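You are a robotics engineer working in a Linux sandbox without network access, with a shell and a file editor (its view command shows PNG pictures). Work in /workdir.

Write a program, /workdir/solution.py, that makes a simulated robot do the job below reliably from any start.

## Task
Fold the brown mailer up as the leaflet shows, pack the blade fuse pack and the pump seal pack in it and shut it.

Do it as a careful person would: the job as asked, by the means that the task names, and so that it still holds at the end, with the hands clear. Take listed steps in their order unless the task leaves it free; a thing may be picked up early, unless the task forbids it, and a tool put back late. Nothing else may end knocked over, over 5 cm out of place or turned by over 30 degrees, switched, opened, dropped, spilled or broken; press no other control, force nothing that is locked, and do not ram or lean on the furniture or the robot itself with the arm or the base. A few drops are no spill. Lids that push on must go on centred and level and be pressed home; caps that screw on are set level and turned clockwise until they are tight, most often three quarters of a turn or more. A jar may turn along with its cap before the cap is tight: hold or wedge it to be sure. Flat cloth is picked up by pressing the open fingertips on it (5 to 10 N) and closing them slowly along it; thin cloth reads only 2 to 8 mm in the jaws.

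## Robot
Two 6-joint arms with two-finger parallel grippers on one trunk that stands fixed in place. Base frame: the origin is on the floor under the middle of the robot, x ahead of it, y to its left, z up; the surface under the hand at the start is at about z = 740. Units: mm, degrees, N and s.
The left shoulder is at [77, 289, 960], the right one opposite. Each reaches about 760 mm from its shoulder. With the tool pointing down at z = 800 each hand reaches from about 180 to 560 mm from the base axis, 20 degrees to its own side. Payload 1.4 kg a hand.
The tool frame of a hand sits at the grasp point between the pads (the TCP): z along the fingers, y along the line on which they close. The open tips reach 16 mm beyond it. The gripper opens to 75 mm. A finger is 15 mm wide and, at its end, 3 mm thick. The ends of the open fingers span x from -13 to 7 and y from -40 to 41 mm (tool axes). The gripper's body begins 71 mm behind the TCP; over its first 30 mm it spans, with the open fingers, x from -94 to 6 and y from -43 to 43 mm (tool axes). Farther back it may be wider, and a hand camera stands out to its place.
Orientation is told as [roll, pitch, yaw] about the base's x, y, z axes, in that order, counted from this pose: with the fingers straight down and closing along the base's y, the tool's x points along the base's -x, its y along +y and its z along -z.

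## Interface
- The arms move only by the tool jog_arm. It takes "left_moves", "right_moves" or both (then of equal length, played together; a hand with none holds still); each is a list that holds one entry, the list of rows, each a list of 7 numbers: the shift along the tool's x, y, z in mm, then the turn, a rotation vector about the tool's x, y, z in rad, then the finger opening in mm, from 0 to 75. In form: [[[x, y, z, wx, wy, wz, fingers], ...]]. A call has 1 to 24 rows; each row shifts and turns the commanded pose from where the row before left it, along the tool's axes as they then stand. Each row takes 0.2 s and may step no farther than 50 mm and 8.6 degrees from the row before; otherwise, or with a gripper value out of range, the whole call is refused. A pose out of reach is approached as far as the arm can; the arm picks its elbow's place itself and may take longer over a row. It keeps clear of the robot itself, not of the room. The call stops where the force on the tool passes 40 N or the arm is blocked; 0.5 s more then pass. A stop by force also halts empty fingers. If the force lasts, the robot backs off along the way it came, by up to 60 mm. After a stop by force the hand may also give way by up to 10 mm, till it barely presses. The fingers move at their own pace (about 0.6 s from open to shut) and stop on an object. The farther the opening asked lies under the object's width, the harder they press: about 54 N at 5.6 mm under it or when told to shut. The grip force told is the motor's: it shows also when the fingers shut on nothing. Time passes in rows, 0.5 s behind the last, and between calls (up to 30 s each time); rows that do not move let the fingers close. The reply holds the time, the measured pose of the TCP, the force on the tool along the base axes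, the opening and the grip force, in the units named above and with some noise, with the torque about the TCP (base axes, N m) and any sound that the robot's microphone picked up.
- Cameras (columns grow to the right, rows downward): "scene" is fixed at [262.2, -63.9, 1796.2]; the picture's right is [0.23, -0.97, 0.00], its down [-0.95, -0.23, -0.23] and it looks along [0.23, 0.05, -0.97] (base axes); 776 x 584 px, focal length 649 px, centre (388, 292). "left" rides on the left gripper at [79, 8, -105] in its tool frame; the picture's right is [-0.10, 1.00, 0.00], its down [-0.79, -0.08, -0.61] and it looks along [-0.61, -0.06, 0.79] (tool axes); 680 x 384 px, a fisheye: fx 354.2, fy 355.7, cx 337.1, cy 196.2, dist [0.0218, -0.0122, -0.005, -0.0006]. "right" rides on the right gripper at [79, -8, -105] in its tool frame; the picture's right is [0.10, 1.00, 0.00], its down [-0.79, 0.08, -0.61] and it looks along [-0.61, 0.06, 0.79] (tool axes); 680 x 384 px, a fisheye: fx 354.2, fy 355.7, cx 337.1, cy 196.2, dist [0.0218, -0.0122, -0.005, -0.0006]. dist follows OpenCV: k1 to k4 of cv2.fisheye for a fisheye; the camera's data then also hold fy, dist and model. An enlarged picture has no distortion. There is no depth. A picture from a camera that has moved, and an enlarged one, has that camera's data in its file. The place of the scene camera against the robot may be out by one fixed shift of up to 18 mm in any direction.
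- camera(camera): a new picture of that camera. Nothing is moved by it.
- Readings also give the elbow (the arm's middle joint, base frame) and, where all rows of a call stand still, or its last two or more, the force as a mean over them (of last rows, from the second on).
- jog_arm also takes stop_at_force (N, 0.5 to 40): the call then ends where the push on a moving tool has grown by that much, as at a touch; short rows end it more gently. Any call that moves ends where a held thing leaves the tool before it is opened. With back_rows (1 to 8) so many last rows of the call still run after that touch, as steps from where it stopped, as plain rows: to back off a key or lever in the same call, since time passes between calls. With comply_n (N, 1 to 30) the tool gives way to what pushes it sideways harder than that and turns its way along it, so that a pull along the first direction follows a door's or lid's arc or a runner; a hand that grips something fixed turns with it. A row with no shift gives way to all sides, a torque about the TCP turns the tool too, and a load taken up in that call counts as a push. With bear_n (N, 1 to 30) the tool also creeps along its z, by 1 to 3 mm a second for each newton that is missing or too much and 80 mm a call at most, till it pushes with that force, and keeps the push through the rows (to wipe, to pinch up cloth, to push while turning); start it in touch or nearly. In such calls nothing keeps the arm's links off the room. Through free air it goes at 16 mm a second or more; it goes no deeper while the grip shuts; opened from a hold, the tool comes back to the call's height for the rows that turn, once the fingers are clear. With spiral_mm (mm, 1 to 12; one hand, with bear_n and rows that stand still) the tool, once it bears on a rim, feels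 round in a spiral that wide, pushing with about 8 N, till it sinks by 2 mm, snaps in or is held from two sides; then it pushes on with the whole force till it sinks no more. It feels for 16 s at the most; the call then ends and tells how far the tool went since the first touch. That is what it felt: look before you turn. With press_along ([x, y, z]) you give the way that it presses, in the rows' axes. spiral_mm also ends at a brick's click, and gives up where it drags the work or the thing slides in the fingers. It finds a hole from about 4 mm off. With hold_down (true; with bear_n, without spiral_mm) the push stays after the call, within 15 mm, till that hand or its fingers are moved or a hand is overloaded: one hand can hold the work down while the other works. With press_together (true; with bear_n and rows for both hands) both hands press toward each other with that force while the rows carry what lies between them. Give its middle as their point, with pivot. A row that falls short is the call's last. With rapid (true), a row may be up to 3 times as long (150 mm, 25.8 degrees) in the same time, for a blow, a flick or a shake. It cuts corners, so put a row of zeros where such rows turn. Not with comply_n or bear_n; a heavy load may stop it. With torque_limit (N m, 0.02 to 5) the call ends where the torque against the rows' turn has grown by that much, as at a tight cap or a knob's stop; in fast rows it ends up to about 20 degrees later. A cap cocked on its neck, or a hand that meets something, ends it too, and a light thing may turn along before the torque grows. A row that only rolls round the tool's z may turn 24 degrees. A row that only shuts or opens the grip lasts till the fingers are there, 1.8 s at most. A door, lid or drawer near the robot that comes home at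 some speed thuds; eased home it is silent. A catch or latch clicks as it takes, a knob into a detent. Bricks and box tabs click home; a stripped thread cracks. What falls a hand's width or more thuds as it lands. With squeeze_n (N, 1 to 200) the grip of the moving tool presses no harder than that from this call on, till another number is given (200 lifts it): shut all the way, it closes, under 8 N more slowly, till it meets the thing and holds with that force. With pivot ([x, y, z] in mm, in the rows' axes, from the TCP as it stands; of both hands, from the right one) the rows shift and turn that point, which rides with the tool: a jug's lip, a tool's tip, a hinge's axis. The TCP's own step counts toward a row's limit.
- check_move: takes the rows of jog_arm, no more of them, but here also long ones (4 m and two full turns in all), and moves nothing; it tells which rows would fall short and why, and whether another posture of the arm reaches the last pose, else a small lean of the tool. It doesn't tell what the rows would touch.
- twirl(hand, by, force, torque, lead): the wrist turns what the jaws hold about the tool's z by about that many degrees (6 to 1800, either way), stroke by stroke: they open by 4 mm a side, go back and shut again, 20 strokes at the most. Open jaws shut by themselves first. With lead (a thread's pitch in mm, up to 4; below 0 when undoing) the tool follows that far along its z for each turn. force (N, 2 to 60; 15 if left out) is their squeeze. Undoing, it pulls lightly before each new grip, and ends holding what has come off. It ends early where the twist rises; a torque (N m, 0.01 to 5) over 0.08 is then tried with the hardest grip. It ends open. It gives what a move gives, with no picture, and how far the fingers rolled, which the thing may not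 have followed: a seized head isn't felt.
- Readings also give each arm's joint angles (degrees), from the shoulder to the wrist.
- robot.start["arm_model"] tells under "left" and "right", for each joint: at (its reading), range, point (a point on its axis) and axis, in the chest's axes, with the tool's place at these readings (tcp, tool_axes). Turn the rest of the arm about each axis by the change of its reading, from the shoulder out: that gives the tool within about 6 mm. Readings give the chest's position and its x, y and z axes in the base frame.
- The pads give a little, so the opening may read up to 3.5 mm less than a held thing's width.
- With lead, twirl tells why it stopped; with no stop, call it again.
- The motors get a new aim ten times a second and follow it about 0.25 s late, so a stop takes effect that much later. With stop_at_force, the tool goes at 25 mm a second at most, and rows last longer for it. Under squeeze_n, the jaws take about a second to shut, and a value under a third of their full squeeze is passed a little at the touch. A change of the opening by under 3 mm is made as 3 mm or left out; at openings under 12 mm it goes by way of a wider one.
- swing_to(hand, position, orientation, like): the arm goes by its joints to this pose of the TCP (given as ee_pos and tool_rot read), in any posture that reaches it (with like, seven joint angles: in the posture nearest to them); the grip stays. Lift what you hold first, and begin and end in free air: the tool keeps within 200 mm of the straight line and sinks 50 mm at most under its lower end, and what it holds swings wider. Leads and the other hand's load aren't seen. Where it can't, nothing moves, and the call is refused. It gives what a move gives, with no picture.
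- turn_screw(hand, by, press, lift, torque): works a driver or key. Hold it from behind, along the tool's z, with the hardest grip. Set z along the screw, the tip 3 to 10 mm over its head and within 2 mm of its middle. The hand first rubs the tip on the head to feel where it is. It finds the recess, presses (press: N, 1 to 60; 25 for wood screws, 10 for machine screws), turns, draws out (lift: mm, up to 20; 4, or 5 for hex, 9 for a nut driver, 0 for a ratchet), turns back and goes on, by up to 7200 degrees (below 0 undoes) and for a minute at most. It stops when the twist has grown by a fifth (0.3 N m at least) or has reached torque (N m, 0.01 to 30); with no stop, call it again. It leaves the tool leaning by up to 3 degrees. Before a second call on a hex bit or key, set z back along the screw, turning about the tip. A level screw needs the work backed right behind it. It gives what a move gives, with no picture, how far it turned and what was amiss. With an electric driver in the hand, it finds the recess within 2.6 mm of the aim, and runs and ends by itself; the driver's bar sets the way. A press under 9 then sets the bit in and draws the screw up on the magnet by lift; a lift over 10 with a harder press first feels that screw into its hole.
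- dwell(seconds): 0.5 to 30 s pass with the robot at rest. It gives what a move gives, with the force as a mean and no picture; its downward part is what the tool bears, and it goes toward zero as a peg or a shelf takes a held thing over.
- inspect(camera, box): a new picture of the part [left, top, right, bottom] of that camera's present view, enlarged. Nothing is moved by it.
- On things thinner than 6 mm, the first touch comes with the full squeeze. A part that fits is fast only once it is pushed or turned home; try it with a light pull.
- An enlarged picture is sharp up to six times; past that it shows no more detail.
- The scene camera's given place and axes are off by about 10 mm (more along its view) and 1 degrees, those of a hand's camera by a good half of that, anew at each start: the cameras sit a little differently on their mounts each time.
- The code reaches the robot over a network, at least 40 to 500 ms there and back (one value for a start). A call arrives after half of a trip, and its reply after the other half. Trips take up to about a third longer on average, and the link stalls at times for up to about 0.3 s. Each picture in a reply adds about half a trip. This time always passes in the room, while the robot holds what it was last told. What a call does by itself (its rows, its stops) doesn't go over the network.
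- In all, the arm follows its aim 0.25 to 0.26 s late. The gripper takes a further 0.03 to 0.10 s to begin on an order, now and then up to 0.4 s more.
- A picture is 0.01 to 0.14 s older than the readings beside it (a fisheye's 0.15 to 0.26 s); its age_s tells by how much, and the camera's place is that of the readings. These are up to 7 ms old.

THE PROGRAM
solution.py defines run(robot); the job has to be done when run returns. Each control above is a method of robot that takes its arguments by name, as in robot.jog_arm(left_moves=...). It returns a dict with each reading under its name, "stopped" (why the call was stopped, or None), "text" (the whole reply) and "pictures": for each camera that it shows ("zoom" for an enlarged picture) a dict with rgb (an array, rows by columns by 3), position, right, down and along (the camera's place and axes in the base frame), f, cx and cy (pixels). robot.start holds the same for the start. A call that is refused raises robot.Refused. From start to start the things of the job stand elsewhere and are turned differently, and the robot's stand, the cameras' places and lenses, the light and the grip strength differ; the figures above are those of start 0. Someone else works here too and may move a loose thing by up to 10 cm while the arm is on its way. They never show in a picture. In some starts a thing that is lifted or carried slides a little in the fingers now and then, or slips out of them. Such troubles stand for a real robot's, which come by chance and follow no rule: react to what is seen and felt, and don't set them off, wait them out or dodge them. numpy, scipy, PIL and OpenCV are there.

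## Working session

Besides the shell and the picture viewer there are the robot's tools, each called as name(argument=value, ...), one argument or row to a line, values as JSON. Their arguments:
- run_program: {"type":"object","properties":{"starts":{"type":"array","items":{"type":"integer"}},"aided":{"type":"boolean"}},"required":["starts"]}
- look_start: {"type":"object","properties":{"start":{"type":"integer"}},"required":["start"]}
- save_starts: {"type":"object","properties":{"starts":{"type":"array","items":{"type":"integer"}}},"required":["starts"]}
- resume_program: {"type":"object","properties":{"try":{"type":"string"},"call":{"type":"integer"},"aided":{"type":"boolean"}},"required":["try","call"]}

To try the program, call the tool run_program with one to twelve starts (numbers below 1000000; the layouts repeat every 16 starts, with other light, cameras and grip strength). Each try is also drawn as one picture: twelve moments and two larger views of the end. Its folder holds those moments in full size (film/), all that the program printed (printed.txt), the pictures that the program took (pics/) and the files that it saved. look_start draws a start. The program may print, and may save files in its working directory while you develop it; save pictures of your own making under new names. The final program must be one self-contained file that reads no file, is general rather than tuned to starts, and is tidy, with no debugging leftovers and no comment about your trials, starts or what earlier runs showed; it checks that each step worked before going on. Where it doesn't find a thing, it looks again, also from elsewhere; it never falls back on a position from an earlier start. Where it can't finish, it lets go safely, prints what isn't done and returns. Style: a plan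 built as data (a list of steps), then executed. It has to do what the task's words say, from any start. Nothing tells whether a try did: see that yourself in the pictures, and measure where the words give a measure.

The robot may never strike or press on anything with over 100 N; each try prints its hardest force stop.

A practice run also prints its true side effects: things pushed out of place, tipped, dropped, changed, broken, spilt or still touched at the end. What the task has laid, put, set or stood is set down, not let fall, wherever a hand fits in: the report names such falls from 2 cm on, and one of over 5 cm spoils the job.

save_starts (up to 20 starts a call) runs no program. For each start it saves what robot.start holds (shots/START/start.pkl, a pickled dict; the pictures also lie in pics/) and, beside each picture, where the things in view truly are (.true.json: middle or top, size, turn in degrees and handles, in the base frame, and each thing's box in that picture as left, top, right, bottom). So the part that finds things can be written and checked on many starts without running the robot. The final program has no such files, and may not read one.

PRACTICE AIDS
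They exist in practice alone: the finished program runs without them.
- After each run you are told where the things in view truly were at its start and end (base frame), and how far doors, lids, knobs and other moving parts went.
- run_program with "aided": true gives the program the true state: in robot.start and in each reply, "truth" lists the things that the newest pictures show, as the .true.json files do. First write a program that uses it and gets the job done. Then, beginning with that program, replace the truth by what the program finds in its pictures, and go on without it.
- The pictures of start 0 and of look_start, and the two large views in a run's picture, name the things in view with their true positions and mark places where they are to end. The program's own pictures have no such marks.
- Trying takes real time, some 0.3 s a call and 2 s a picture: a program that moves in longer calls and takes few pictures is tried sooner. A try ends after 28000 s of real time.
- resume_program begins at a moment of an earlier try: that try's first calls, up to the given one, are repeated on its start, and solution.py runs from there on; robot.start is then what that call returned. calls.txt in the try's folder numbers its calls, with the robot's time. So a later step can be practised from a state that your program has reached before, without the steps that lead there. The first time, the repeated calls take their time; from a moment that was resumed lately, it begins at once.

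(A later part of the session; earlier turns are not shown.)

run_program(
  starts=[16,17,18,20,21,23,24,25,27,28,29,30],
  aided=true,
)

```text
start 16: the program ran to its end; ended at 1362 s after 764 calls; force stops 0; side effects: none; picture: runs/083_start16/film.png
truly, at the start (base frame, mm): brown mailer middle [402.0, -40.0, 741.0], turned -125.0 degrees; blade fuse pack middle [432.0, 349.0, 749.0], turned -57.0 degrees; brown mailer inside top [405.0, -42.0, 743.0], turned -125.0 degrees; pump seal pack middle [456.0, -374.0, 749.0], turned -93.0 degrees; brown mailer right wall top middle [307.0, -174.0, 741.0], turned to 0.0 degrees (shut 90.0, open 0.0); brown mailer right outer wall middle [327.0, -146.0, 741.0], turned to -0.0 degrees (shut 90.0, open 0.0); brown mailer right inner wall middle [287.0, -202.0, 741.0], turned to 0.0 degrees (shut 90.0, open 0.0); brown mailer right front ear middle [262.0, -88.0, 741.0], turned to -0.0 degrees (shut 90.0, open 0.0); brown mailer front wall middle [330.0, 11.0, 741.0], turned to 0.0 degrees (shut 90.0, open 0.0); brown mailer right back ear middle [403.0, -188.0, 741.0], turned to 0.0 degrees (shut 90.0, open 0.0); brown mailer left front ear middle [400.0, 108.0, 741.0], turned to -0.0 degrees (shut 90.0, open 0.0); brown mailer back wall middle [474.0, -90.0, 741.0], turned to -0.0 degrees (shut 90.0, open 0.0); brown mailer right lid wing middle [481.0, -231.0, 741.0], turned to 0.0 degrees (shut 90.0, open 0.0); brown mailer left outer wall middle [476.0, 67.0, 741.0], turned to -0.0 degrees (shut 90.0, open 0.0); brown mailer left wall top middle [497.0, 95.0, 741.0], turned to 0.0 degrees (shut 90.0, open 0.0); brown mailer lid middle [544.0, -140.0, 741.0], turned to -0.0 degrees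 (shut 90.0, open 0.0)
truly, at the end (base frame, mm): brown mailer middle [360.0, 12.0, 741.0], turned -89.0 degrees; brown mailer left wall top middle [359.0, 108.0, 805.0], turned to 88.4 degrees (shut 90.0, open 0.0); brown mailer right wall top middle [361.0, -83.0, 804.0], turned to 92.7 degrees (shut 90.0, open 0.0); brown mailer left front ear middle [327.0, 107.0, 772.0], turned to 89.5 degrees (shut 90.0, open 0.0); brown mailer left outer wall middle [359.0, 111.0, 773.0], turned to 89.6 degrees (shut 90.0, open 0.0); brown mailer right outer wall middle [361.0, -86.0, 773.0], turned to 89.6 degrees (shut 90.0, open 0.0); brown mailer left inner wall middle [359.0, 104.0, 774.0], turned to 90.9 degrees (shut 90.0, open 0.0); brown mailer left lid wing middle [360.0, 98.0, 779.0], turned to 92.4 degrees (shut 90.0, open 0.0); brown mailer right inner wall middle [361.0, -79.0, 773.0], turned to 86.6 degrees (shut 90.0, open 0.0); brown mailer right lid wing middle [362.0, -73.0, 779.0], turned to 94.5 degrees (shut 90.0, open 0.0)
truly, parts that move: brown mailer right wall top turns from 90 (shut) to 0 (open) degrees: 0 at the start, -0.3 to 94 on the way, 92.7 at the end; brown mailer right outer wall turns from 90 (shut) to 0 (open) degrees: -0 at the start, -0 to 90.5 on the way, 89.6 at the end; brown mailer right inner wall turns from 90 (shut) to 0 (open) degrees: 0 at the start, 0 to 112.3 on the way, 86.6 at the end; brown mailer right front ear turns from 90 (shut) to 0 (open) degrees: -0 at the start, -11.2 to 152.6 on the way, 89.5 at the end; brown mailer front wall turns from 90 (shut) to 0 (open) degrees: 0 at the start, 0 to 141.7 on the way, 89.3 at the end; brown mailer right back ear turns from 90 (shut) to 0 (open) degrees: 0 at the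 start, -10 to 156.2 on the way, 89.5 at the end; brown mailer left front ear turns from 90 (shut) to 0 (open) degrees: -0 at the start, -11.2 to 152.7 on the way, 89.5 at the end; brown mailer back wall turns from 90 (shut) to 0 (open) degrees: -0 at the start, -0 to 99.3 on the way, 91.1 at the end
steps 0 1 3 3 3 3 4 6 7 8 10 9 12 11 14 13 16 15 18 19 20 21 22 22 23 24 24 25 26 27 28 29 30 30 31 32 DONE t=1362

start 17: the program ran to its end; ended at 1155 s after 629 calls; force stops 0; side effects: none; picture: runs/083_start17/film.png
truly, at the start (base frame, mm): brown mailer middle [437.0, -188.0, 741.0], turned -92.0 degrees; blade fuse pack middle [407.0, 262.0, 749.0], turned 86.0 degrees; brown mailer inside top [441.0, -188.0, 743.0], turned -92.0 degrees; pump seal pack middle [399.0, -504.0, 749.0], turned -74.0 degrees; brown mailer right front ear middle [346.0, -304.0, 741.0], turned to -0.0 degrees (shut 90.0, open 0.0); brown mailer right outer wall middle [432.0, -318.0, 741.0], turned to -0.0 degrees (shut 90.0, open 0.0); brown mailer right wall top middle [430.0, -353.0, 741.0], turned to 0.0 degrees (shut 90.0, open 0.0); brown mailer right inner wall middle [429.0, -387.0, 741.0], turned to 0.0 degrees (shut 90.0, open 0.0); brown mailer front wall middle [350.0, -184.0, 741.0], turned to 0.0 degrees (shut 90.0, open 0.0); brown mailer right back ear middle [519.0, -311.0, 741.0], turned to 0.0 degrees (shut 90.0, open 0.0); brown mailer back wall middle [525.0, -192.0, 741.0], turned to -0.0 degrees (shut 90.0, open 0.0); brown mailer left front ear middle [356.0, -64.0, 741.0], turned to -0.0 degrees (shut 90.0, open 0.0); brown mailer left outer wall middle [443.0, -58.0, 741.0], turned to -0.0 degrees (shut 90.0, open 0.0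); brown mailer right lid wing middle [607.0, -305.0, 741.0], turned to 0.0 degrees (shut 90.0, open 0.0); brown mailer left wall top middle [444.0, -23.0, 741.0], turned to 0.0 degrees (shut 90.0, open 0.0); brown mailer lid middle [612.0, -195.0, 741.0], turned to -0.0 degrees (shut 90.0, open 0.0)
truly, at the end (base frame, mm): brown mailer middle [376.0, -3.0, 741.0], turned -91.0 degrees; brown mailer left wall top middle [377.0, 92.0, 805.0], turned to 89.5 degrees (shut 90.0, open 0.0); brown mailer right wall top middle [375.0, -98.0, 805.0], turned to 89.2 degrees (shut 90.0, open 0.0); brown mailer left front ear middle [346.0, 92.0, 772.0], turned to 89.5 degrees (shut 90.0, open 0.0); brown mailer left outer wall middle [378.0, 95.0, 773.0], turned to 89.6 degrees (shut 90.0, open 0.0); brown mailer right front ear middle [343.0, -98.0, 772.0], turned to 89.5 degrees (shut 90.0, open 0.0); brown mailer right outer wall middle [375.0, -102.0, 773.0], turned to 89.6 degrees (shut 90.0, open 0.0); brown mailer left inner wall middle [377.0, 88.0, 774.0], turned to 89.9 degrees (shut 90.0, open 0.0); brown mailer left lid wing middle [378.0, 82.0, 779.0], turned to 93.5 degrees (shut 90.0, open 0.0); brown mailer right inner wall middle [375.0, -95.0, 774.0], turned to 90.2 degrees (shut 90.0, open 0.0); brown mailer right lid wing middle [376.0, -89.0, 779.0], turned to 93.5 degrees (shut 90.0, open 0.0)
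truly, parts that move: brown mailer right front ear turns from 90 (shut) to 0 (open) degrees: -0 at the start, -12.7 to 153.3 on the way, 89.5 at the end; brown mailer right outer wall turns from 90 (shut) to 0 (open) degrees: -0 at the start, -0 to 90.5 on the way, 89.6 at the end; brown mailer right wall top turns from 90 (shut) to 0 (open) degrees: 0 at the start, -0.3 to 97.2 on the way, 89.2 at the end; brown mailer right inner wall turns from 90 (shut) to 0 (open) degrees: 0 at the start, 0 to 113 on the way, 90.2 at the end; brown mailer front wall turns from 90 (shut) to 0 (open) degrees: 0 at the start, 0 to 142.5 on the way, 89.4 at the end; brown mailer right back ear turns from 90 (shut) to 0 (open) degrees: 0 at the start, -9.8 to 159 on the way, 89.5 at the end; brown mailer back wall turns from 90 (shut) to 0 (open) degrees: -0 at the start, -0 to 99.6 on the way, 91 at the end; brown mailer left front ear turns from 90 (shut) to 0 (open) degrees: -0 at the start, -12.7 to 152.4 on the way, 89.5 at the end
steps 0 1 3 3 4 6 7 8 10 9 12 11 14 13 16 15 18 19 20 21 22 23 24 25 26 27 28 29 30 31 32 DONE t=1155

start 18: the program ran to its end; ended at 1289 s after 620 calls; force stops 0; side effects: none; picture: runs/083_start18/film.png
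truly, at the start (base frame, mm): brown mailer middle [451.0, -157.0, 741.0], turned -89.0 degrees; blade fuse pack middle [485.0, 198.0, 749.0], turned -86.0 degrees; brown mailer inside top [455.0, -157.0, 743.0], turned -89.0 degrees; pump seal pack middle [463.0, -492.0, 749.0], turned -89.0 degrees; brown mailer right front ear middle [368.0, -279.0, 741.0], turned to -0.0 degrees (shut 90.0, open 0.0); brown mailer front wall middle [364.0, -160.0, 741.0], turned to 0.0 degrees (shut 90.0, open 0.0); brown mailer right outer wall middle [455.0, -287.0, 741.0], turned to -0.0 degrees (shut 90.0, open 0.0); brown mailer right wall top middle [456.0, -322.0, 741.0], turned to 0.0 degrees (shut 90.0, open 0.0); brown mailer right inner wall middle [457.0, -356.0, 741.0], turned to 0.0 degrees (shut 90.0, open 0.0); brown mailer left front ear middle [362.0, -40.0, 741.0], turned to -0.0 degrees (shut 90.0, open 0.0); brown mailer right back ear middle [541.0, -275.0, 741.0], turned to 0.0 degrees (shut 90.0, open 0.0); brown mailer back wall middle [539.0, -155.0, 741.0], turned to -0.0 degrees (shut 90.0, open 0.0); brown mailer left outer wall middle [448.0, -27.0, 741.0], turned to -0.0 degrees (shut 90.0, open 0.0); brown mailer left wall top middle [447.0, 8.0, 741.0], turned to 0.0 degrees (shut 90.0, open 0.0); brown mailer left back ear middle [535.0, -35.0, 741.0], turned to 0.0 degrees (shut 90.0, open 0.0); brown mailer right lid wing middle [629.0, -263.0, 741.0], turned to 0.0 degrees (shut 90.0, open 0.0)
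truly, at the end (base frame, mm): brown mailer middle [362.0, -11.0, 741.0], turned -91.0 degrees; brown mailer right wall top middle [359.0, -106.0, 805.0], turned to 89.2 degrees (shut 90.0, open 0.0); brown mailer right front ear middle [327.0, -105.0, 772.0], turned to 89.5 degrees (shut 90.0, open 0.0); brown mailer right outer wall middle [359.0, -109.0, 773.0], turned to 89.6 degrees (shut 90.0, open 0.0); brown mailer left wall top middle [364.0, 84.0, 805.0], turned to 88.7 degrees (shut 90.0, open 0.0); brown mailer right inner wall middle [359.0, -102.0, 774.0], turned to 90.2 degrees (shut 90.0, open 0.0); brown mailer right lid wing middle [360.0, -96.0, 779.0], turned to 95.1 degrees (shut 90.0, open 0.0); brown mailer left front ear middle [332.0, 85.0, 772.0], turned to 89.5 degrees (shut 90.0, open 0.0); brown mailer left outer wall middle [364.0, 88.0, 773.0], turned to 89.6 degrees (shut 90.0, open 0.0); brown mailer left inner wall middle [364.0, 80.0, 774.0], turned to 90.7 degrees (shut 90.0, open 0.0); brown mailer left lid wing middle [364.0, 74.0, 779.0], turned to 94.1 degrees (shut 90.0, open 0.0)
truly, parts that move: brown mailer right front ear turns from 90 (shut) to 0 (open) degrees: -0 at the start, -11.1 to 155.5 on the way, 89.5 at the end; brown mailer front wall turns from 90 (shut) to 0 (open) degrees: 0 at the start, -0.1 to 141.7 on the way, 89.2 at the end; brown mailer right outer wall turns from 90 (shut) to 0 (open) degrees: -0 at the start, -0 to 90.5 on the way, 89.6 at the end; brown mailer right wall top turns from 90 (shut) to 0 (open) degrees: 0 at the start, -0.3 to 93.9 on the way, 89.2 at the end; brown mailer right inner wall turns from 90 (shut) to 0 (open) degrees: 0 at the start, -0.1 to 112.4 on the way, 90.2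 at the end; brown mailer left front ear turns from 90 (shut) to 0 (open) degrees: -0 at the start, -11.1 to 149.8 on the way, 89.5 at the end; brown mailer right back ear turns from 90 (shut) to 0 (open) degrees: 0 at the start, -9.9 to 147.3 on the way, 89.5 at the end; brown mailer back wall turns from 90 (shut) to 0 (open) degrees: -0 at the start, -0 to 98.5 on the way, 91.2 at the end
steps 0 1 3 3 4 6 7 8 10 9 12 11 14 13 16 15 18 19 20 21 22 23 24 25 26 27 28 29 30 31 32 DONE t=1289

start 20: the program ran to its end; ended at 1253 s after 645 calls; force stops 0; side effects: none; picture: runs/083_start20/film.png
truly, at the start (base frame, mm): brown mailer middle [360.0, -90.0, 741.0], turned -75.0 degrees; blade fuse pack middle [350.0, 284.0, 749.0], turned -24.0 degrees; brown mailer inside top [363.0, -89.0, 743.0], turned -75.0 degrees; pump seal pack middle [403.0, -410.0, 749.0], turned -88.0 degrees; brown mailer left wall top middle [317.0, 69.0, 741.0], turned to 0.0 degrees (shut 90.0, open 0.0); brown mailer left inner wall middle [308.0, 103.0, 741.0], turned to 0.0 degrees (shut 90.0, open 0.0); brown mailer left front ear middle [245.0, 4.0, 741.0], turned to -0.0 degrees (shut 90.0, open 0.0); brown mailer left outer wall middle [326.0, 36.0, 741.0], turned to -0.0 degrees (shut 90.0, open 0.0); brown mailer left back ear middle [412.0, 48.0, 741.0], turned to 0.0 degrees (shut 90.0, open 0.0); brown mailer front wall middle [275.0, -112.0, 741.0], turned to 0.0 degrees (shut 90.0, open 0.0); brown mailer back wall middle [445.0, -67.0, 741.0], turned to -0.0 degrees (shut 90.0, open 0.0); brown mailer left lid wing middle [500.0, 62.0, 741.0], turned to 0.0 degrees (shut 90.0, open 0.0); brown mailer lid middle [528.0, -45.0, 741.0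], turned to -0.0 degrees (shut 90.0, open 0.0); brown mailer right front ear middle [307.0, -228.0, 741.0], turned to -0.0 degrees (shut 90.0, open 0.0); brown mailer right inner wall middle [411.0, -282.0, 741.0], turned to 0.0 degrees (shut 90.0, open 0.0); brown mailer right outer wall middle [393.0, -215.0, 741.0], turned to -0.0 degrees (shut 90.0, open 0.0)
truly, at the end (base frame, mm): brown mailer middle [367.0, -1.0, 741.0], turned -91.0 degrees; brown mailer left wall top middle [369.0, 94.0, 805.0], turned to 88.5 degrees (shut 90.0, open 0.0); brown mailer right wall top middle [365.0, -96.0, 805.0], turned to 88.2 degrees (shut 90.0, open 0.0); brown mailer left front ear middle [337.0, 95.0, 772.0], turned to 89.5 degrees (shut 90.0, open 0.0); brown mailer left outer wall middle [369.0, 98.0, 773.0], turned to 89.6 degrees (shut 90.0, open 0.0); brown mailer right front ear middle [333.0, -95.0, 772.0], turned to 89.5 degrees (shut 90.0, open 0.0); brown mailer right outer wall middle [365.0, -99.0, 773.0], turned to 89.6 degrees (shut 90.0, open 0.0); brown mailer left inner wall middle [369.0, 90.0, 774.0], turned to 90.8 degrees (shut 90.0, open 0.0); brown mailer right inner wall middle [365.0, -92.0, 774.0], turned to 91.1 degrees (shut 90.0, open 0.0); brown mailer left lid wing middle [369.0, 84.0, 779.0], turned to 95.7 degrees (shut 90.0, open 0.0); brown mailer right lid wing middle [366.0, -86.0, 779.0], turned to 93.8 degrees (shut 90.0, open 0.0)
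truly, parts that move: brown mailer left wall top turns from 90 (shut) to 0 (open) degrees: 0 at the start, -7.3 to 98.4 on the way, 88.5 at the end; brown mailer left inner wall turns from 90 (shut) to 0 (open) degrees: 0 at the start, -8.4 to 106.8 on the way, 90.8 at the end; brown mailer left front ear turns from 90 (shut) to 0 (open) degrees: -0 at the start, -5.3 to 152.1 on the way, 89.5 at the end; brown mailer left outer wall turns from 90 (shut) to 0 (open) degrees: -0 at the start, -0.4 to 90.4 on the way, 89.6 at the end; brown mailer left back ear turns from 90 (shut) to 0 (open) degrees: 0 at the start, -9.6 to 153.5 on the way, 89.5 at the end; brown mailer front wall turns from 90 (shut) to 0 (open) degrees: 0 at the start, 0 to 138.5 on the way, 89.2 at the end; brown mailer back wall turns from 90 (shut) to 0 (open) degrees: -0 at the start, -0 to 98.7 on the way, 91.2 at the end; brown mailer left lid wing turns from 90 (shut) to 0 (open) degrees: 0 at the start, -8.2 to 159.7 on the way, 95.7 at the end
  >>#198 the right forearm leant on something, up to 7 N
  >>#199 the right forearm leant on something, up to 6 N
  >>#200 the right forearm leant on something, up to 6 N
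steps 0 1 3 3 4 6 7 8 9 10 9 12 11 14 13 16 15 18 19 20 21 22 23 24 25 26 27 28 29 30 31 32 DONE t=1253

start 21: the program ran to its end; ended at 1173 s after 554 calls; force stops 0; side effects: none; picture: runs/083_start21/film.png
truly, at the start (base frame, mm): brown mailer middle [414.0, -7.0, 741.0], turned -112.0 degrees; blade fuse pack middle [478.0, 349.0, 749.0], turned -58.0 degrees; brown mailer inside top [417.0, -9.0, 743.0], turned -112.0 degrees; pump seal pack middle [449.0, -270.0, 749.0], turned -82.0 degrees; brown mailer left front ear middle [378.0, 136.0, 741.0], turned to -0.0 degrees (shut 90.0, open 0.0); brown mailer front wall middle [332.0, 25.0, 741.0], turned to 0.0 degrees (shut 90.0, open 0.0); brown mailer left outer wall middle [462.0, 113.0, 741.0], turned to -0.0 degrees (shut 90.0, open 0.0); brown mailer left wall top middle [475.0, 145.0, 741.0], turned to 0.0 degrees (shut 90.0, open 0.0); brown mailer left inner wall middle [488.0, 177.0, 741.0], turned to 0.0 degrees (shut 90.0, open 0.0); brown mailer right front ear middle [288.0, -86.0, 741.0], turned to -0.0 degrees (shut 90.0, open 0.0); brown mailer left back ear middle [539.0, 71.0, 741.0], turned to 0.0 degrees (shut 90.0, open 0.0); brown mailer back wall middle [495.0, -40.0, 741.0], turned to -0.0 degrees (shut 90.0, open 0.0); brown mailer right outer wall middle [365.0, -128.0, 741.0], turned to -0.0 degrees (shut 90.0, open 0.0); brown mailer right wall top middle [352.0, -160.0, 741.0], turned to 0.0 degrees (shut 90.0, open 0.0); brown mailer right back ear middle [449.0, -151.0, 741.0], turned to 0.0 degrees (shut 90.0, open 0.0); brown mailer right inner wall middle [339.0, -192.0, 741.0], turned to 0.0 degrees (shut 90.0, open 0.0)
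truly, at the end (base frame, mm): brown mailer middle [364.0, -85.0, 741.0], turned -93.0 degrees; blade fuse pack middle [478.0, 349.0, 749.0], turned -58.0 degrees; brown mailer inside top [368.0, -85.0, 743.0], turned -93.0 degrees; pump seal pack middle [463.0, -377.0, 749.0], turned 1.0 degrees; brown mailer right lid wing middle [409.0, -198.0, 859.0], turned to 1.2 degrees (shut 90.0, open 0.0); brown mailer tuck flap middle [405.0, -87.0, 941.0], turned to 0.0 degrees (shut 90.0, open 0.0); brown mailer right wall top middle [359.0, -180.0, 805.0], turned to 88.6 degrees (shut 90.0, open 0.0); brown mailer lid middle [416.0, -88.0, 859.0], turned to 9.6 degrees (shut 90.0, open 0.0); brown mailer right outer wall middle [359.0, -183.0, 773.0], turned to 89.6 degrees (shut 90.0, open 0.0); brown mailer right inner wall middle [359.0, -176.0, 774.0], turned to 90.7 degrees (shut 90.0, open 0.0); brown mailer right back ear middle [391.0, -182.0, 773.0], turned to 89.5 degrees (shut 90.0, open 0.0); brown mailer left inner wall middle [373.0, 76.0, 820.0], turned to 1.2 degrees (shut 90.0, open 0.0); brown mailer front wall middle [308.0, -82.0, 773.0], turned to 90.5 degrees (shut 90.0, open 0.0); brown mailer left lid wing middle [425.0, 22.0, 860.0], turned to -9.4 degrees (shut 90.0, open 0.0); brown mailer back wall middle [422.0, -88.0, 773.0], turned to 88.0 degrees (shut 90.0, open 0.0); brown mailer left wall top middle [372.0, 55.0, 793.0], turned to 1.1 degrees (shut 90.0, open 0.0)
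truly, parts that move: brown mailer left front ear turns from 90 (shut) to 0 (open) degrees: -0 at the start, -12.7 to 152.9 on the way, 91.5 at the end; brown mailer front wall turns from 90 (shut) to 0 (open) degrees: 0 at the start, -0.8 to 142.5 on the way, 90.5 at the end; brown mailer left outer wall turns from 90 (shut) to 0 (open) degrees: -0 at the start, -0.1 to 90.6 on the way, 50.6 at the end; brown mailer left wall top turns from 90 (shut) to 0 (open) degrees: 0 at the start, -8 to 9 on the way, 1.1 at the end; brown mailer left inner wall turns from 90 (shut) to 0 (open) degrees: 0 at the start, -8.4 to 7.7 on the way, 1.2 at the end; brown mailer right front ear turns from 90 (shut) to 0 (open) degrees: -0 at the start, -12.7 to 153.6 on the way, 89.5 at the end; brown mailer left back ear turns from 90 (shut) to 0 (open) degrees: 0 at the start, -10 to 157.3 on the way, 93.8 at the end; brown mailer back wall turns from 90 (shut) to 0 (open) degrees: -0 at the start, -0 to 99.4 on the way, 88 at the end
Stopped: could not roll the left side wall in.
FAILED 22 roll the left side wall in call 554 | ['oL=44(50) iL=9(1)', 'oL=44(51) tL=7(1) iL=10(1)']
steps 0 2 3 3 3 4 6 7 8 10 9 12 11 14 13 16 15 18 19 20 21 22 22 22 22 22 22  t=1169

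start 23: the program ran to its end; ended at 417 s after 215 calls; force stops 0; side effects: spares box left inner is still touched; picture: runs/083_start23/film.png
truly, at the start (base frame, mm): brown mailer middle [473.0, -67.0, 741.0], turned -80.0 degrees; blade fuse pack middle [517.0, 267.0, 749.0], turned -96.0 degrees; brown mailer inside top [477.0, -67.0, 743.0], turned -80.0 degrees; pump seal pack middle [526.0, -492.0, 749.0], turned -83.0 degrees; brown mailer right front ear middle [410.0, -201.0, 741.0], turned to -0.0 degrees (shut 90.0, open 0.0); brown mailer right wall top middle [503.0, -230.0, 741.0], turned to 0.0 degrees (shut 90.0, open 0.0); brown mailer right outer wall middle [497.0, -195.0, 741.0], turned to -0.0 degrees (shut 90.0, open 0.0); brown mailer right inner wall middle [509.0, -263.0, 741.0], turned to 0.0 degrees (shut 90.0, open 0.0); brown mailer front wall middle [387.0, -83.0, 741.0], turned to 0.0 degrees (shut 90.0, open 0.0); brown mailer right back ear middle [580.0, -170.0, 741.0], turned to 0.0 degrees (shut 90.0, open 0.0); brown mailer left front ear middle [366.0, 35.0, 741.0], turned to -0.0 degrees (shut 90.0, open 0.0); brown mailer back wall middle [560.0, -51.0, 741.0], turned to -0.0 degrees (shut 90.0, open 0.0); brown mailer left outer wall middle [450.0, 60.0, 741.0], turned to -0.0 degrees (shut 90.0, open 0.0); brown mailer right lid wing middle [665.0, -144.0, 741.0], turned to 0.0 degrees (shut 90.0, open 0.0); brown mailer left wall top middle [444.0, 95.0, 741.0], turned to 0.0 degrees (shut 90.0, open 0.0); brown mailer left inner wall middle [437.0, 128.0, 741.0], turned to 0.0 degrees (shut 90.0, open 0.0)
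truly, at the end (base frame, mm): brown mailer middle [291.0, 10.0, 742.0], turned -110.0 degrees; blade fuse pack middle [517.0, 267.0, 749.0], turned -96.0 degrees; brown mailer inside top [294.0, 9.0, 743.0], turned -110.0 degrees; pump seal pack middle [526.0, -492.0, 749.0], turned -83.0 degrees; brown mailer left inner wall middle [358.0, 198.0, 741.0], turned to 0.3 degrees (shut 90.0, open 0.0); brown mailer left wall top middle [347.0, 166.0, 741.0], turned to -0.2 degrees (shut 90.0, open 0.0); brown mailer left outer wall middle [335.0, 133.0, 742.0], turned to -0.0 degrees (shut 90.0, open 0.0); brown mailer left front ear middle [265.0, 147.0, 768.0], turned to 0.0 degrees (shut 90.0, open 0.0); brown mailer left back ear middle [407.0, 96.0, 760.0], turned to 0.4 degrees (shut 90.0, open 0.0); brown mailer left lid wing middle [470.0, 63.0, 813.0], turned to 0.1 degrees (shut 90.0, open 0.0); brown mailer front wall middle [223.0, 35.0, 769.0], turned to 61.2 degrees (shut 90.0, open 0.0); brown mailer back wall middle [367.0, -17.0, 761.0], turned to 37.9 degrees (shut 90.0, open 0.0); brown mailer right lid wing middle [395.0, -144.0, 813.0], turned to -1.3 degrees (shut 90.0, open 0.0); brown mailer lid middle [432.0, -41.0, 813.0], turned to -1.0 degrees (shut 90.0, open 0.0); brown mailer right inner wall middle [223.0, -177.0, 739.0], turned to -0.4 degrees (shut 90.0, open 0.0); brown mailer right back ear middle [325.0, -130.0, 760.0], turned to -0.4 degrees (shut 90.0, open 0.0)
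truly, parts that move: brown mailer right front ear turns from 90 (shut) to 0 (open) degrees: -0 at the start, -0 to 0.3 on the way, 0.3 at the end; brown mailer right wall top turns from 90 (shut) to 0 (open) degrees: 0 at the start, -0.5 to 0.1 on the way, -0.5 at the end; brown mailer right outer wall turns from 90 (shut) to 0 (open) degrees: -0 at the start, -1.4 to 0.8 on the way, -1.2 at the end; brown mailer right inner wall turns from 90 (shut) to 0 (open) degrees: 0 at the start, -0.4 to 0 on the way, -0.4 at the end; brown mailer front wall turns from 90 (shut) to 0 (open) degrees: 0 at the start, -0.9 to 112.1 on the way, 61.2 at the end; brown mailer right back ear turns from 90 (shut) to 0 (open) degrees: 0 at the start, -0.5 to 0.1 on the way, -0.4 at the end; brown mailer left front ear turns from 90 (shut) to 0 (open) degrees: -0 at the start, -0 to -0 on the way, 0 at the end; brown mailer back wall turns from 90 (shut) to 0 (open) degrees: -0 at the start, -0 to 97.8 on the way, 37.9 at the end
  >>#177 right hand out of reach, approached as far as the arm can: row 6 (row 6: the arm would meet the robot's body; short by 18.0 mm and 5.0 degrees)
  >>#189 right hand out of reach, approached as far as the arm can: row 3 (row 3: the arm would meet the robot's body; short by 7.0 mm and 1.0 degrees)
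  >>#196 right hand out of reach, approached as far as the arm can: row 5 (row 5: the arm would meet the robot's body; short by 11.0 mm and 4.0 degrees)
  >>#209 right hand out of reach, approached as far as the arm can: row 3 (row 3: the arm would meet the robot's body; short by 5.0 mm and 1.0 degrees)
Stopped: could not fold the back wall up.
FAILED 7 fold the back wall up call 215 | ['B=35(38)']
steps 0 3 3 4 6 7 7 7  t=416

start 24: the program ran to its end; ended at 983 s after 472 calls; force stops 0; side effects: spares box right dust is still touched; spares box right side is still touched; spares box left inner is still touched; picture: runs/083_start24/film.png
truly, at the start (base frame, mm): brown mailer middle [468.0, 72.0, 741.0], turned -58.0 degrees; blade fuse pack middle [467.0, 336.0, 749.0], turned 96.0 degrees; brown mailer inside top [472.0, 74.0, 743.0], turned -58.0 degrees; pump seal pack middle [496.0, -270.0, 749.0], turned -55.0 degrees; brown mailer left inner wall middle [364.0, 242.0, 741.0], turned to 0.0 degrees (shut 90.0, open 0.0); brown mailer left wall top middle [382.0, 213.0, 741.0], turned to 0.0 degrees (shut 90.0, open 0.0); brown mailer left back ear middle [479.0, 220.0, 741.0], turned to 0.0 degrees (shut 90.0, open 0.0); brown mailer left outer wall middle [400.0, 183.0, 741.0], turned to -0.0 degrees (shut 90.0, open 0.0); brown mailer left lid wing middle [559.0, 258.0, 741.0], turned to 0.0 degrees (shut 90.0, open 0.0)
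truly, at the end (base frame, mm): brown mailer middle [284.0, 237.0, 784.0], turned -161.0 degrees; blade fuse pack middle [467.0, 336.0, 749.0], turned 96.0 degrees; brown mailer inside top [286.0, 233.0, 783.0], turned -161.0 degrees; pump seal pack middle [466.0, -384.0, 749.0], turned 0.0 degrees; brown mailer left inner wall middle [336.0, 204.0, 893.0], turned to 13.1 degrees (shut 90.0, open 0.0); brown mailer left wall top middle [355.0, 227.0, 877.0], turned to 16.9 degrees (shut 90.0, open 0.0); brown mailer left lid wing middle [384.0, 158.0, 898.0], turned to -7.0 degrees (shut 90.0, open 0.0); brown mailer left outer wall middle [362.0, 248.0, 850.0], turned to 90.4 degrees (shut 90.0, open 0.0); brown mailer left front ear middle [345.0, 271.0, 862.0], turned to 90.0 degrees (shut 90.0, open 0.0); brown mailer lid middle [289.0, 128.0, 852.0], turned to 8.7 degrees (shut 90.0, open 0.0); brown mailer front wall middle [251.0, 261.0, 834.0], turned to 89.5 degrees (shut 90.0, open 0.0); brown mailer back wall middle [306.0, 175.0, 783.0], turned to 87.5 degrees (shut 90.0, open 0.0); brown mailer tuck flap middle [270.0, 86.0, 921.0], turned to 0.1 degrees (shut 90.0, open 0.0); brown mailer right wall top middle [192.0, 172.0, 794.0], turned to 89.1 degrees (shut 90.0, open 0.0); brown mailer right inner wall middle [200.0, 191.0, 771.0], turned to 90.2 degrees (shut 90.0, open 0.0); brown mailer right outer wall middle [194.0, 189.0, 768.0], turned to 90.4 degrees (shut 90.0, open 0.0)
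truly, parts that move: brown mailer left inner wall turns from 90 (shut) to 0 (open) degrees: 0 at the start, -10.8 to 13.1 on the way, 13.1 at the end; brown mailer left wall top turns from 90 (shut) to 0 (open) degrees: 0 at the start, -8.9 to 16.9 on the way, 16.9 at the end; brown mailer left back ear turns from 90 (shut) to 0 (open) degrees: 0 at the start, -9.4 to 151.1 on the way, 90 at the end; brown mailer left outer wall turns from 90 (shut) to 0 (open) degrees: -0 at the start, -0.3 to 90.4 on the way, 90.4 at the end; brown mailer left lid wing turns from 90 (shut) to 0 (open) degrees: 0 at the start, -7.4 to 0.2 on the way, -7 at the end; brown mailer left front ear turns from 90 (shut) to 0 (open) degrees: -0 at the start, -12.6 to 153.9 on the way, 90 at the end; brown mailer right front ear turns from 90 (shut) to 0 (open) degrees: -0 at the start, -12.6 to 154.3 on the way, 90.1 at the end; brown mailer back wall turns from 90 (shut) to 0 (open) degrees: -0 at the start, -0 to 95.6 on the way, 87.5 at the end
   #462 BAD 369,-0,-90 d66,-173,50 tilt41 q103/354 v3 oL=43(72) tL=6 iL=8(6)
   #467 BAD 369,-0,-90 d-21,-230,75 tilt35 q55/484 v5 oL=43(81) tL=6 iL=8
   #472 BAD 369,-0,-90 d85,-237,71 tilt38 q68/646 v7 oL=43(90) tL=6(17) iL=8(13)
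Stopped: the mailer does not look as it should.
FAILED 22 roll the left side wall in call 472 | ['oL=43(48) iL=8(1)', 'oL=43(72) tL=6 iL=8(6)', 'oL=43(81) tL=6 iL=8', 'oL=43(90) tL=6(17) iL=8(13)']
steps 0 2 3 3 3 4 6 7 8 10 9 12 11 14 13 16 15 18 19 20 21 22 22  t=974

start 25: the program ran to its end; ended at 1410 s after 709 calls; force stops 0; side effects: none; picture: runs/083_start25/film.png
truly, at the start (base frame, mm): brown mailer middle [486.0, 45.0, 741.0], turned -151.0 degrees; blade fuse pack middle [458.0, 309.0, 749.0], turned -114.0 degrees; brown mailer inside top [488.0, 41.0, 743.0], turned -151.0 degrees; pump seal pack middle [454.0, -340.0, 749.0], turned -109.0 degrees; brown mailer right inner wall middle [311.0, -51.0, 741.0], turned to 0.0 degrees (shut 90.0, open 0.0); brown mailer right wall top middle [341.0, -34.0, 741.0], turned to 0.0 degrees (shut 90.0, open 0.0); brown mailer right outer wall middle [372.0, -18.0, 741.0], turned to -0.0 degrees (shut 90.0, open 0.0); brown mailer right back ear middle [422.0, -89.0, 741.0], turned to 0.0 degrees (shut 90.0, open 0.0); brown mailer right front ear middle [339.0, 63.0, 741.0], turned to -0.0 degrees (shut 90.0, open 0.0); brown mailer right lid wing middle [473.0, -161.0, 741.0], turned to 0.0 degrees (shut 90.0, open 0.0); brown mailer back wall middle [528.0, -33.0, 741.0], turned to -0.0 degrees (shut 90.0, open 0.0); brown mailer front wall middle [444.0, 122.0, 741.0], turned to 0.0 degrees (shut 90.0, open 0.0); brown mailer lid middle [570.0, -108.0, 741.0], turned to -0.0 degrees (shut 90.0, open 0.0)
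truly, at the end (base frame, mm): brown mailer right wall top middle [365.0, -115.0, 805.0], turned to 88.1 degrees (shut 90.0, open 0.0); brown mailer right front ear middle [333.0, -116.0, 772.0], turned to 89.5 degrees (shut 90.0, open 0.0); brown mailer right outer wall middle [365.0, -119.0, 773.0], turned to 89.6 degrees (shut 90.0, open 0.0); brown mailer right inner wall middle [365.0, -112.0, 774.0], turned to 91.2 degrees (shut 90.0, open 0.0); brown mailer left wall top middle [362.0, 75.0, 805.0], turned to 88.6 degrees (shut 90.0, open 0.0); brown mailer right lid wing middle [365.0, -105.0, 779.0], turned to 95.3 degrees (shut 90.0, open 0.0); brown mailer left front ear middle [330.0, 74.0, 772.0], turned to 89.5 degrees (shut 90.0, open 0.0); brown mailer left outer wall middle [362.0, 78.0, 773.0], turned to 89.6 degrees (shut 90.0, open 0.0); brown mailer left inner wall middle [362.0, 71.0, 774.0], turned to 90.8 degrees (shut 90.0, open 0.0); brown mailer left lid wing middle [363.0, 67.0, 779.0], turned to 89.1 degrees (shut 90.0, open 0.0)
truly, parts that move: brown mailer right inner wall turns from 90 (shut) to 0 (open) degrees: 0 at the start, 0 to 106.4 on the way, 91.2 at the end; brown mailer right wall top turns from 90 (shut) to 0 (open) degrees: 0 at the start, -0.3 to 97.6 on the way, 88.1 at the end; brown mailer right outer wall turns from 90 (shut) to 0 (open) degrees: -0 at the start, -0 to 90.5 on the way, 89.6 at the end; brown mailer right back ear turns from 90 (shut) to 0 (open) degrees: 0 at the start, -10.4 to 157.7 on the way, 89.5 at the end; brown mailer right front ear turns from 90 (shut) to 0 (open) degrees: -0 at the start, -11.6 to 154.5 on the way, 89.5 at the end; brown mailer right lid wing turns from 90 (shut) to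 0 (open) degrees: 0 at the start, 0 to 159 on the way, 95.3 at the end; brown mailer back wall turns from 90 (shut) to 0 (open) degrees: -0 at the start, -0 to 96.2 on the way, 91.2 at the end; brown mailer front wall turns from 90 (shut) to 0 (open) degrees: 0 at the start, -0.4 to 142 on the way, 89.2 at the end
steps 0 1 2 3 3 3 3 3 4 6 7 8 10 9 12 11 14 13 16 15 18 19 20 21 22 23 24 25 26 27 28 29 30 30 31 32 DONE t=1410

start 27: the program ran to its end; ended at 1046 s after 536 calls; force stops 0; side effects: none; picture: runs/083_start27/film.png
truly, at the start (base frame, mm): brown mailer middle [297.0, 18.0, 741.0], turned -97.0 degrees; blade fuse pack middle [356.0, 364.0, 749.0], turned -99.0 degrees; brown mailer inside top [301.0, 18.0, 743.0], turned -97.0 degrees; pump seal pack middle [293.0, -334.0, 749.0], turned -81.0 degrees; brown mailer left front ear middle [225.0, 147.0, 741.0], turned to -0.0 degrees (shut 90.0, open 0.0); brown mailer right outer wall middle [282.0, -111.0, 741.0], turned to -0.0 degrees (shut 90.0, open 0.0); brown mailer left outer wall middle [313.0, 147.0, 741.0], turned to -0.0 degrees (shut 90.0, open 0.0); brown mailer right front ear middle [197.0, -91.0, 741.0], turned to -0.0 degrees (shut 90.0, open 0.0); brown mailer right wall top middle [278.0, -146.0, 741.0], turned to 0.0 degrees (shut 90.0, open 0.0); brown mailer front wall middle [210.0, 28.0, 741.0], turned to 0.0 degrees (shut 90.0, open 0.0); brown mailer left wall top middle [317.0, 182.0, 741.0], turned to 0.0 degrees (shut 90.0, open 0.0); brown mailer right inner wall middle [274.0, -180.0, 741.0], turned to 0.0 degrees (shut 90.0, open 0.0); brown mailer right back ear middle [369.0, -111.0, 741.0], turned to 0.0 degrees (shut 90.0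, open 0.0); brown mailer left inner wall middle [321.0, 216.0, 741.0], turned to 0.0 degrees (shut 90.0, open 0.0); brown mailer left back ear middle [397.0, 127.0, 741.0], turned to 0.0 degrees (shut 90.0, open 0.0); brown mailer back wall middle [385.0, 8.0, 741.0], turned to -0.0 degrees (shut 90.0, open 0.0)
truly, at the end (base frame, mm): brown mailer middle [385.0, -58.0, 741.0], turned -91.0 degrees; blade fuse pack middle [356.0, 364.0, 749.0], turned -99.0 degrees; brown mailer inside top [389.0, -58.0, 743.0], turned -91.0 degrees; pump seal pack middle [465.0, -395.0, 749.0], turned -2.0 degrees; brown mailer right lid wing middle [424.0, -169.0, 858.0], turned to 1.3 degrees (shut 90.0, open 0.0); brown mailer tuck flap middle [409.0, -58.0, 939.0], turned to 0.1 degrees (shut 90.0, open 0.0); brown mailer right wall top middle [382.0, -153.0, 805.0], turned to 89.0 degrees (shut 90.0, open 0.0); brown mailer left inner wall middle [389.0, 119.0, 804.0], turned to 0.7 degrees (shut 90.0, open 0.0); brown mailer left lid wing middle [431.0, 51.0, 859.0], turned to -1.4 degrees (shut 90.0, open 0.0); brown mailer right outer wall middle [382.0, -156.0, 773.0], turned to 89.6 degrees (shut 90.0, open 0.0); brown mailer right inner wall middle [382.0, -149.0, 774.0], turned to 90.3 degrees (shut 90.0, open 0.0); brown mailer lid middle [428.0, -59.0, 858.0], turned to 12.0 degrees (shut 90.0, open 0.0); brown mailer right back ear middle [413.0, -154.0, 771.0], turned to 89.5 degrees (shut 90.0, open 0.0); brown mailer left wall top middle [388.0, 93.0, 783.0], turned to 0.8 degrees (shut 90.0, open 0.0); brown mailer left outer wall middle [388.0, 65.0, 761.0], turned to 38.1 degrees (shut 90.0, open 0.0); brown mailer front wall middle [329.0, -56.0, 773.0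], turned to 91.0 degrees (shut 90.0, open 0.0)
truly, parts that move: brown mailer left front ear turns from 90 (shut) to 0 (open) degrees: -0 at the start, -11.2 to 153.2 on the way, 91.2 at the end; brown mailer right outer wall turns from 90 (shut) to 0 (open) degrees: -0 at the start, -0 to 90.5 on the way, 89.6 at the end; brown mailer left outer wall turns from 90 (shut) to 0 (open) degrees: -0 at the start, -0.3 to 76.4 on the way, 38.1 at the end; brown mailer right front ear turns from 90 (shut) to 0 (open) degrees: -0 at the start, -11.2 to 146 on the way, 89.5 at the end; brown mailer right wall top turns from 90 (shut) to 0 (open) degrees: 0 at the start, -0.3 to 91.4 on the way, 89 at the end; brown mailer front wall turns from 90 (shut) to 0 (open) degrees: 0 at the start, 0 to 141.7 on the way, 91 at the end; brown mailer left wall top turns from 90 (shut) to 0 (open) degrees: 0 at the start, -8.2 to 8.7 on the way, 0.8 at the end; brown mailer right inner wall turns from 90 (shut) to 0 (open) degrees: 0 at the start, 0 to 106.5 on the way, 90.3 at the end
Stopped: could not roll the left side wall in.
FAILED 22 roll the left side wall in call 536 | ['iL=8(1)', 'oL=34(38) tL=3(1) iL=4(1)']
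steps 0 2 3 3 4 6 7 8 10 9 12 11 14 13 16 15 18 19 20 21 22 22 22 22 22 22  t=1045

start 28: the program ran to its end; ended at 1362 s after 622 calls; force stops 0; side effects: none; picture: runs/083_start28/film.png
truly, at the start (base frame, mm): brown mailer middle [423.0, -52.0, 741.0], turned -79.0 degrees; blade fuse pack middle [403.0, 315.0, 749.0], turned -10.0 degrees; brown mailer inside top [427.0, -51.0, 743.0], turned -79.0 degrees; pump seal pack middle [416.0, -358.0, 749.0], turned -89.0 degrees; brown mailer right front ear middle [360.0, -186.0, 741.0], turned to -0.0 degrees (shut 90.0, open 0.0); brown mailer front wall middle [337.0, -68.0, 741.0], turned to 0.0 degrees (shut 90.0, open 0.0); brown mailer right outer wall middle [447.0, -180.0, 741.0], turned to -0.0 degrees (shut 90.0, open 0.0); brown mailer left front ear middle [316.0, 50.0, 741.0], turned to -0.0 degrees (shut 90.0, open 0.0); brown mailer right wall top middle [454.0, -214.0, 741.0], turned to 0.0 degrees (shut 90.0, open 0.0); brown mailer right inner wall middle [460.0, -248.0, 741.0], turned to 0.0 degrees (shut 90.0, open 0.0); brown mailer left wall top middle [393.0, 110.0, 741.0], turned to 0.0 degrees (shut 90.0, open 0.0); brown mailer left inner wall middle [386.0, 144.0, 741.0], turned to 0.0 degrees (shut 90.0, open 0.0); brown mailer left outer wall middle [399.0, 76.0, 741.0], turned to -0.0 degrees (shut 90.0, open 0.0); brown mailer right back ear middle [531.0, -154.0, 741.0], turned to 0.0 degrees (shut 90.0, open 0.0); brown mailer back wall middle [510.0, -35.0, 741.0], turned to -0.0 degrees (shut 90.0, open 0.0); brown mailer left back ear middle [486.0, 82.0, 741.0], turned to 0.0 degrees (shut 90.0, open 0.0)
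truly, at the end (base frame, mm): brown mailer middle [362.0, 2.0, 741.0], turned -93.0 degrees; brown mailer right wall top middle [357.0, -93.0, 805.0], turned to 88.3 degrees (shut 90.0, open 0.0); brown mailer left wall top middle [367.0, 97.0, 805.0], turned to 88.5 degrees (shut 90.0, open 0.0); brown mailer left front ear middle [335.0, 98.0, 772.0], turned to 89.5 degrees (shut 90.0, open 0.0); brown mailer right outer wall middle [357.0, -97.0, 773.0], turned to 89.6 degrees (shut 90.0, open 0.0); brown mailer left outer wall middle [367.0, 100.0, 773.0], turned to 89.6 degrees (shut 90.0, open 0.0); brown mailer right inner wall middle [357.0, -89.0, 774.0], turned to 91.1 degrees (shut 90.0, open 0.0); brown mailer left inner wall middle [366.0, 93.0, 774.0], turned to 90.9 degrees (shut 90.0, open 0.0); brown mailer right lid wing middle [358.0, -86.0, 779.0], turned to 89.1 degrees (shut 90.0, open 0.0); brown mailer left lid wing middle [367.0, 87.0, 779.0], turned to 94.4 degrees (shut 90.0, open 0.0)
truly, parts that move: brown mailer right front ear turns from 90 (shut) to 0 (open) degrees: -0 at the start, -11.3 to 152.8 on the way, 89.5 at the end; brown mailer front wall turns from 90 (shut) to 0 (open) degrees: 0 at the start, 0 to 141.8 on the way, 89.4 at the end; brown mailer right outer wall turns from 90 (shut) to 0 (open) degrees: -0 at the start, -0 to 90.5 on the way, 89.6 at the end; brown mailer left front ear turns from 90 (shut) to 0 (open) degrees: -0 at the start, -11.3 to 151.8 on the way, 89.5 at the end; brown mailer right wall top turns from 90 (shut) to 0 (open) degrees: 0 at the start, -0.3 to 94.5 on the way, 88.3 at the end; brown mailer right inner wall turns from 90 (shut) to 0 (open) degrees: 0 at the start, 0 to 113 on the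 way, 91.1 at the end; brown mailer left wall top turns from 90 (shut) to 0 (open) degrees: 0 at the start, -8.5 to 98.2 on the way, 88.5 at the end; brown mailer left inner wall turns from 90 (shut) to 0 (open) degrees: 0 at the start, -9.1 to 108.3 on the way, 90.9 at the end
  >>#195 the right forearm leant on something, up to 6 N
steps 0 1 3 3 4 6 7 8 10 9 12 11 14 13 16 15 18 19 20 21 22 23 24 25 26 27 28 29 30 31 32 DONE t=1362

start 29: the program ran to its end; ended at 1056 s after 538 calls; force stops 0; side effects: none; picture: runs/083_start29/film.png
truly, at the start (base frame, mm): brown mailer middle [287.0, -42.0, 741.0], turned -86.0 degrees; blade fuse pack middle [302.0, 243.0, 749.0], turned -10.0 degrees; brown mailer inside top [291.0, -42.0, 743.0], turned -86.0 degrees; pump seal pack middle [314.0, -417.0, 749.0], turned -99.0 degrees; brown mailer right inner wall middle [301.0, -241.0, 741.0], turned to 0.0 degrees (shut 90.0, open 0.0); brown mailer right wall top middle [299.0, -207.0, 741.0], turned to 0.0 degrees (shut 90.0, open 0.0); brown mailer right outer wall middle [296.0, -172.0, 741.0], turned to -0.0 degrees (shut 90.0, open 0.0); brown mailer left outer wall middle [278.0, 87.0, 741.0], turned to -0.0 degrees (shut 90.0, open 0.0); brown mailer right back ear middle [382.0, -156.0, 741.0], turned to 0.0 degrees (shut 90.0, open 0.0); brown mailer left wall top middle [275.0, 122.0, 741.0], turned to 0.0 degrees (shut 90.0, open 0.0); brown mailer left front ear middle [192.0, 71.0, 741.0], turned to -0.0 degrees (shut 90.0, open 0.0); brown mailer left inner wall middle [273.0, 156.0, 741.0], turned to 0.0 degrees (shut 90.0, open 0.0); brown mailer right front ear middle [209.0, -168.0, 741.0], turned to -0.0 degrees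 (shut 90.0, open 0.0); brown mailer left back ear middle [365.0, 84.0, 741.0], turned to 0.0 degrees (shut 90.0, open 0.0); brown mailer front wall middle [200.0, -49.0, 741.0], turned to 0.0 degrees (shut 90.0, open 0.0); brown mailer right lid wing middle [469.0, -140.0, 741.0], turned to 0.0 degrees (shut 90.0, open 0.0)
truly, at the end (base frame, mm): brown mailer middle [378.0, -43.0, 741.0], turned -88.0 degrees; blade fuse pack middle [467.0, 389.0, 749.0], turned 1.0 degrees; brown mailer inside top [382.0, -43.0, 743.0], turned -88.0 degrees; pump seal pack middle [314.0, -417.0, 749.0], turned -99.0 degrees; brown mailer right lid wing middle [424.0, -152.0, 858.0], turned to 1.3 degrees (shut 90.0, open 0.0); brown mailer tuck flap middle [403.0, -43.0, 939.0], turned to 0.2 degrees (shut 90.0, open 0.0); brown mailer right wall top middle [380.0, -138.0, 805.0], turned to 88.5 degrees (shut 90.0, open 0.0); brown mailer left inner wall middle [373.0, 134.0, 804.0], turned to 0.8 degrees (shut 90.0, open 0.0); brown mailer left lid wing middle [419.0, 68.0, 859.0], turned to -1.4 degrees (shut 90.0, open 0.0); brown mailer right outer wall middle [380.0, -142.0, 773.0], turned to 89.6 degrees (shut 90.0, open 0.0); brown mailer right inner wall middle [380.0, -135.0, 774.0], turned to 90.8 degrees (shut 90.0, open 0.0); brown mailer lid middle [421.0, -42.0, 858.0], turned to 11.2 degrees (shut 90.0, open 0.0); brown mailer left wall top middle [373.0, 107.0, 783.0], turned to 0.8 degrees (shut 90.0, open 0.0); brown mailer left outer wall middle [374.0, 80.0, 761.0], turned to 38.1 degrees (shut 90.0, open 0.0); brown mailer front wall middle [321.0, -45.0, 773.0], turned to 90.5 degrees (shut 90.0, open 0.0); brown mailer left front ear middle [344.0, 50.0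, 771.0], turned to 91.3 degrees (shut 90.0, open 0.0)
truly, parts that move: brown mailer right inner wall turns from 90 (shut) to 0 (open) degrees: 0 at the start, -0.1 to 107 on the way, 90.8 at the end; brown mailer right wall top turns from 90 (shut) to 0 (open) degrees: 0 at the start, -0.3 to 92.7 on the way, 88.5 at the end; brown mailer right outer wall turns from 90 (shut) to 0 (open) degrees: -0 at the start, -0 to 90.5 on the way, 89.6 at the end; brown mailer left outer wall turns from 90 (shut) to 0 (open) degrees: -0 at the start, -0 to 75.7 on the way, 38.1 at the end; brown mailer right back ear turns from 90 (shut) to 0 (open) degrees: 0 at the start, -9.8 to 150.2 on the way, 89.5 at the end; brown mailer left wall top turns from 90 (shut) to 0 (open) degrees: 0 at the start, -7.4 to 8.4 on the way, 0.8 at the end; brown mailer left front ear turns from 90 (shut) to 0 (open) degrees: -0 at the start, -11.1 to 153.2 on the way, 91.3 at the end; brown mailer left inner wall turns from 90 (shut) to 0 (open) degrees: 0 at the start, -9.2 to 7.5 on the way, 0.8 at the end
  >>#196 the right forearm leant on something, up to 5 N
Stopped: could not roll the left side wall in.
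FAILED 22 roll the left side wall in call 538 | ['', 'oL=33(38) tL=4(1) iL=6(1)']
steps 0 1 3 3 4 6 7 8 10 9 12 11 14 13 16 15 18 19 20 21 22 22 22 22 22 22  t=1055

start 30: the program ran to its end; ended at 1033 s after 536 calls; force stops 0; side effects: none; picture: runs/083_start30/film.png
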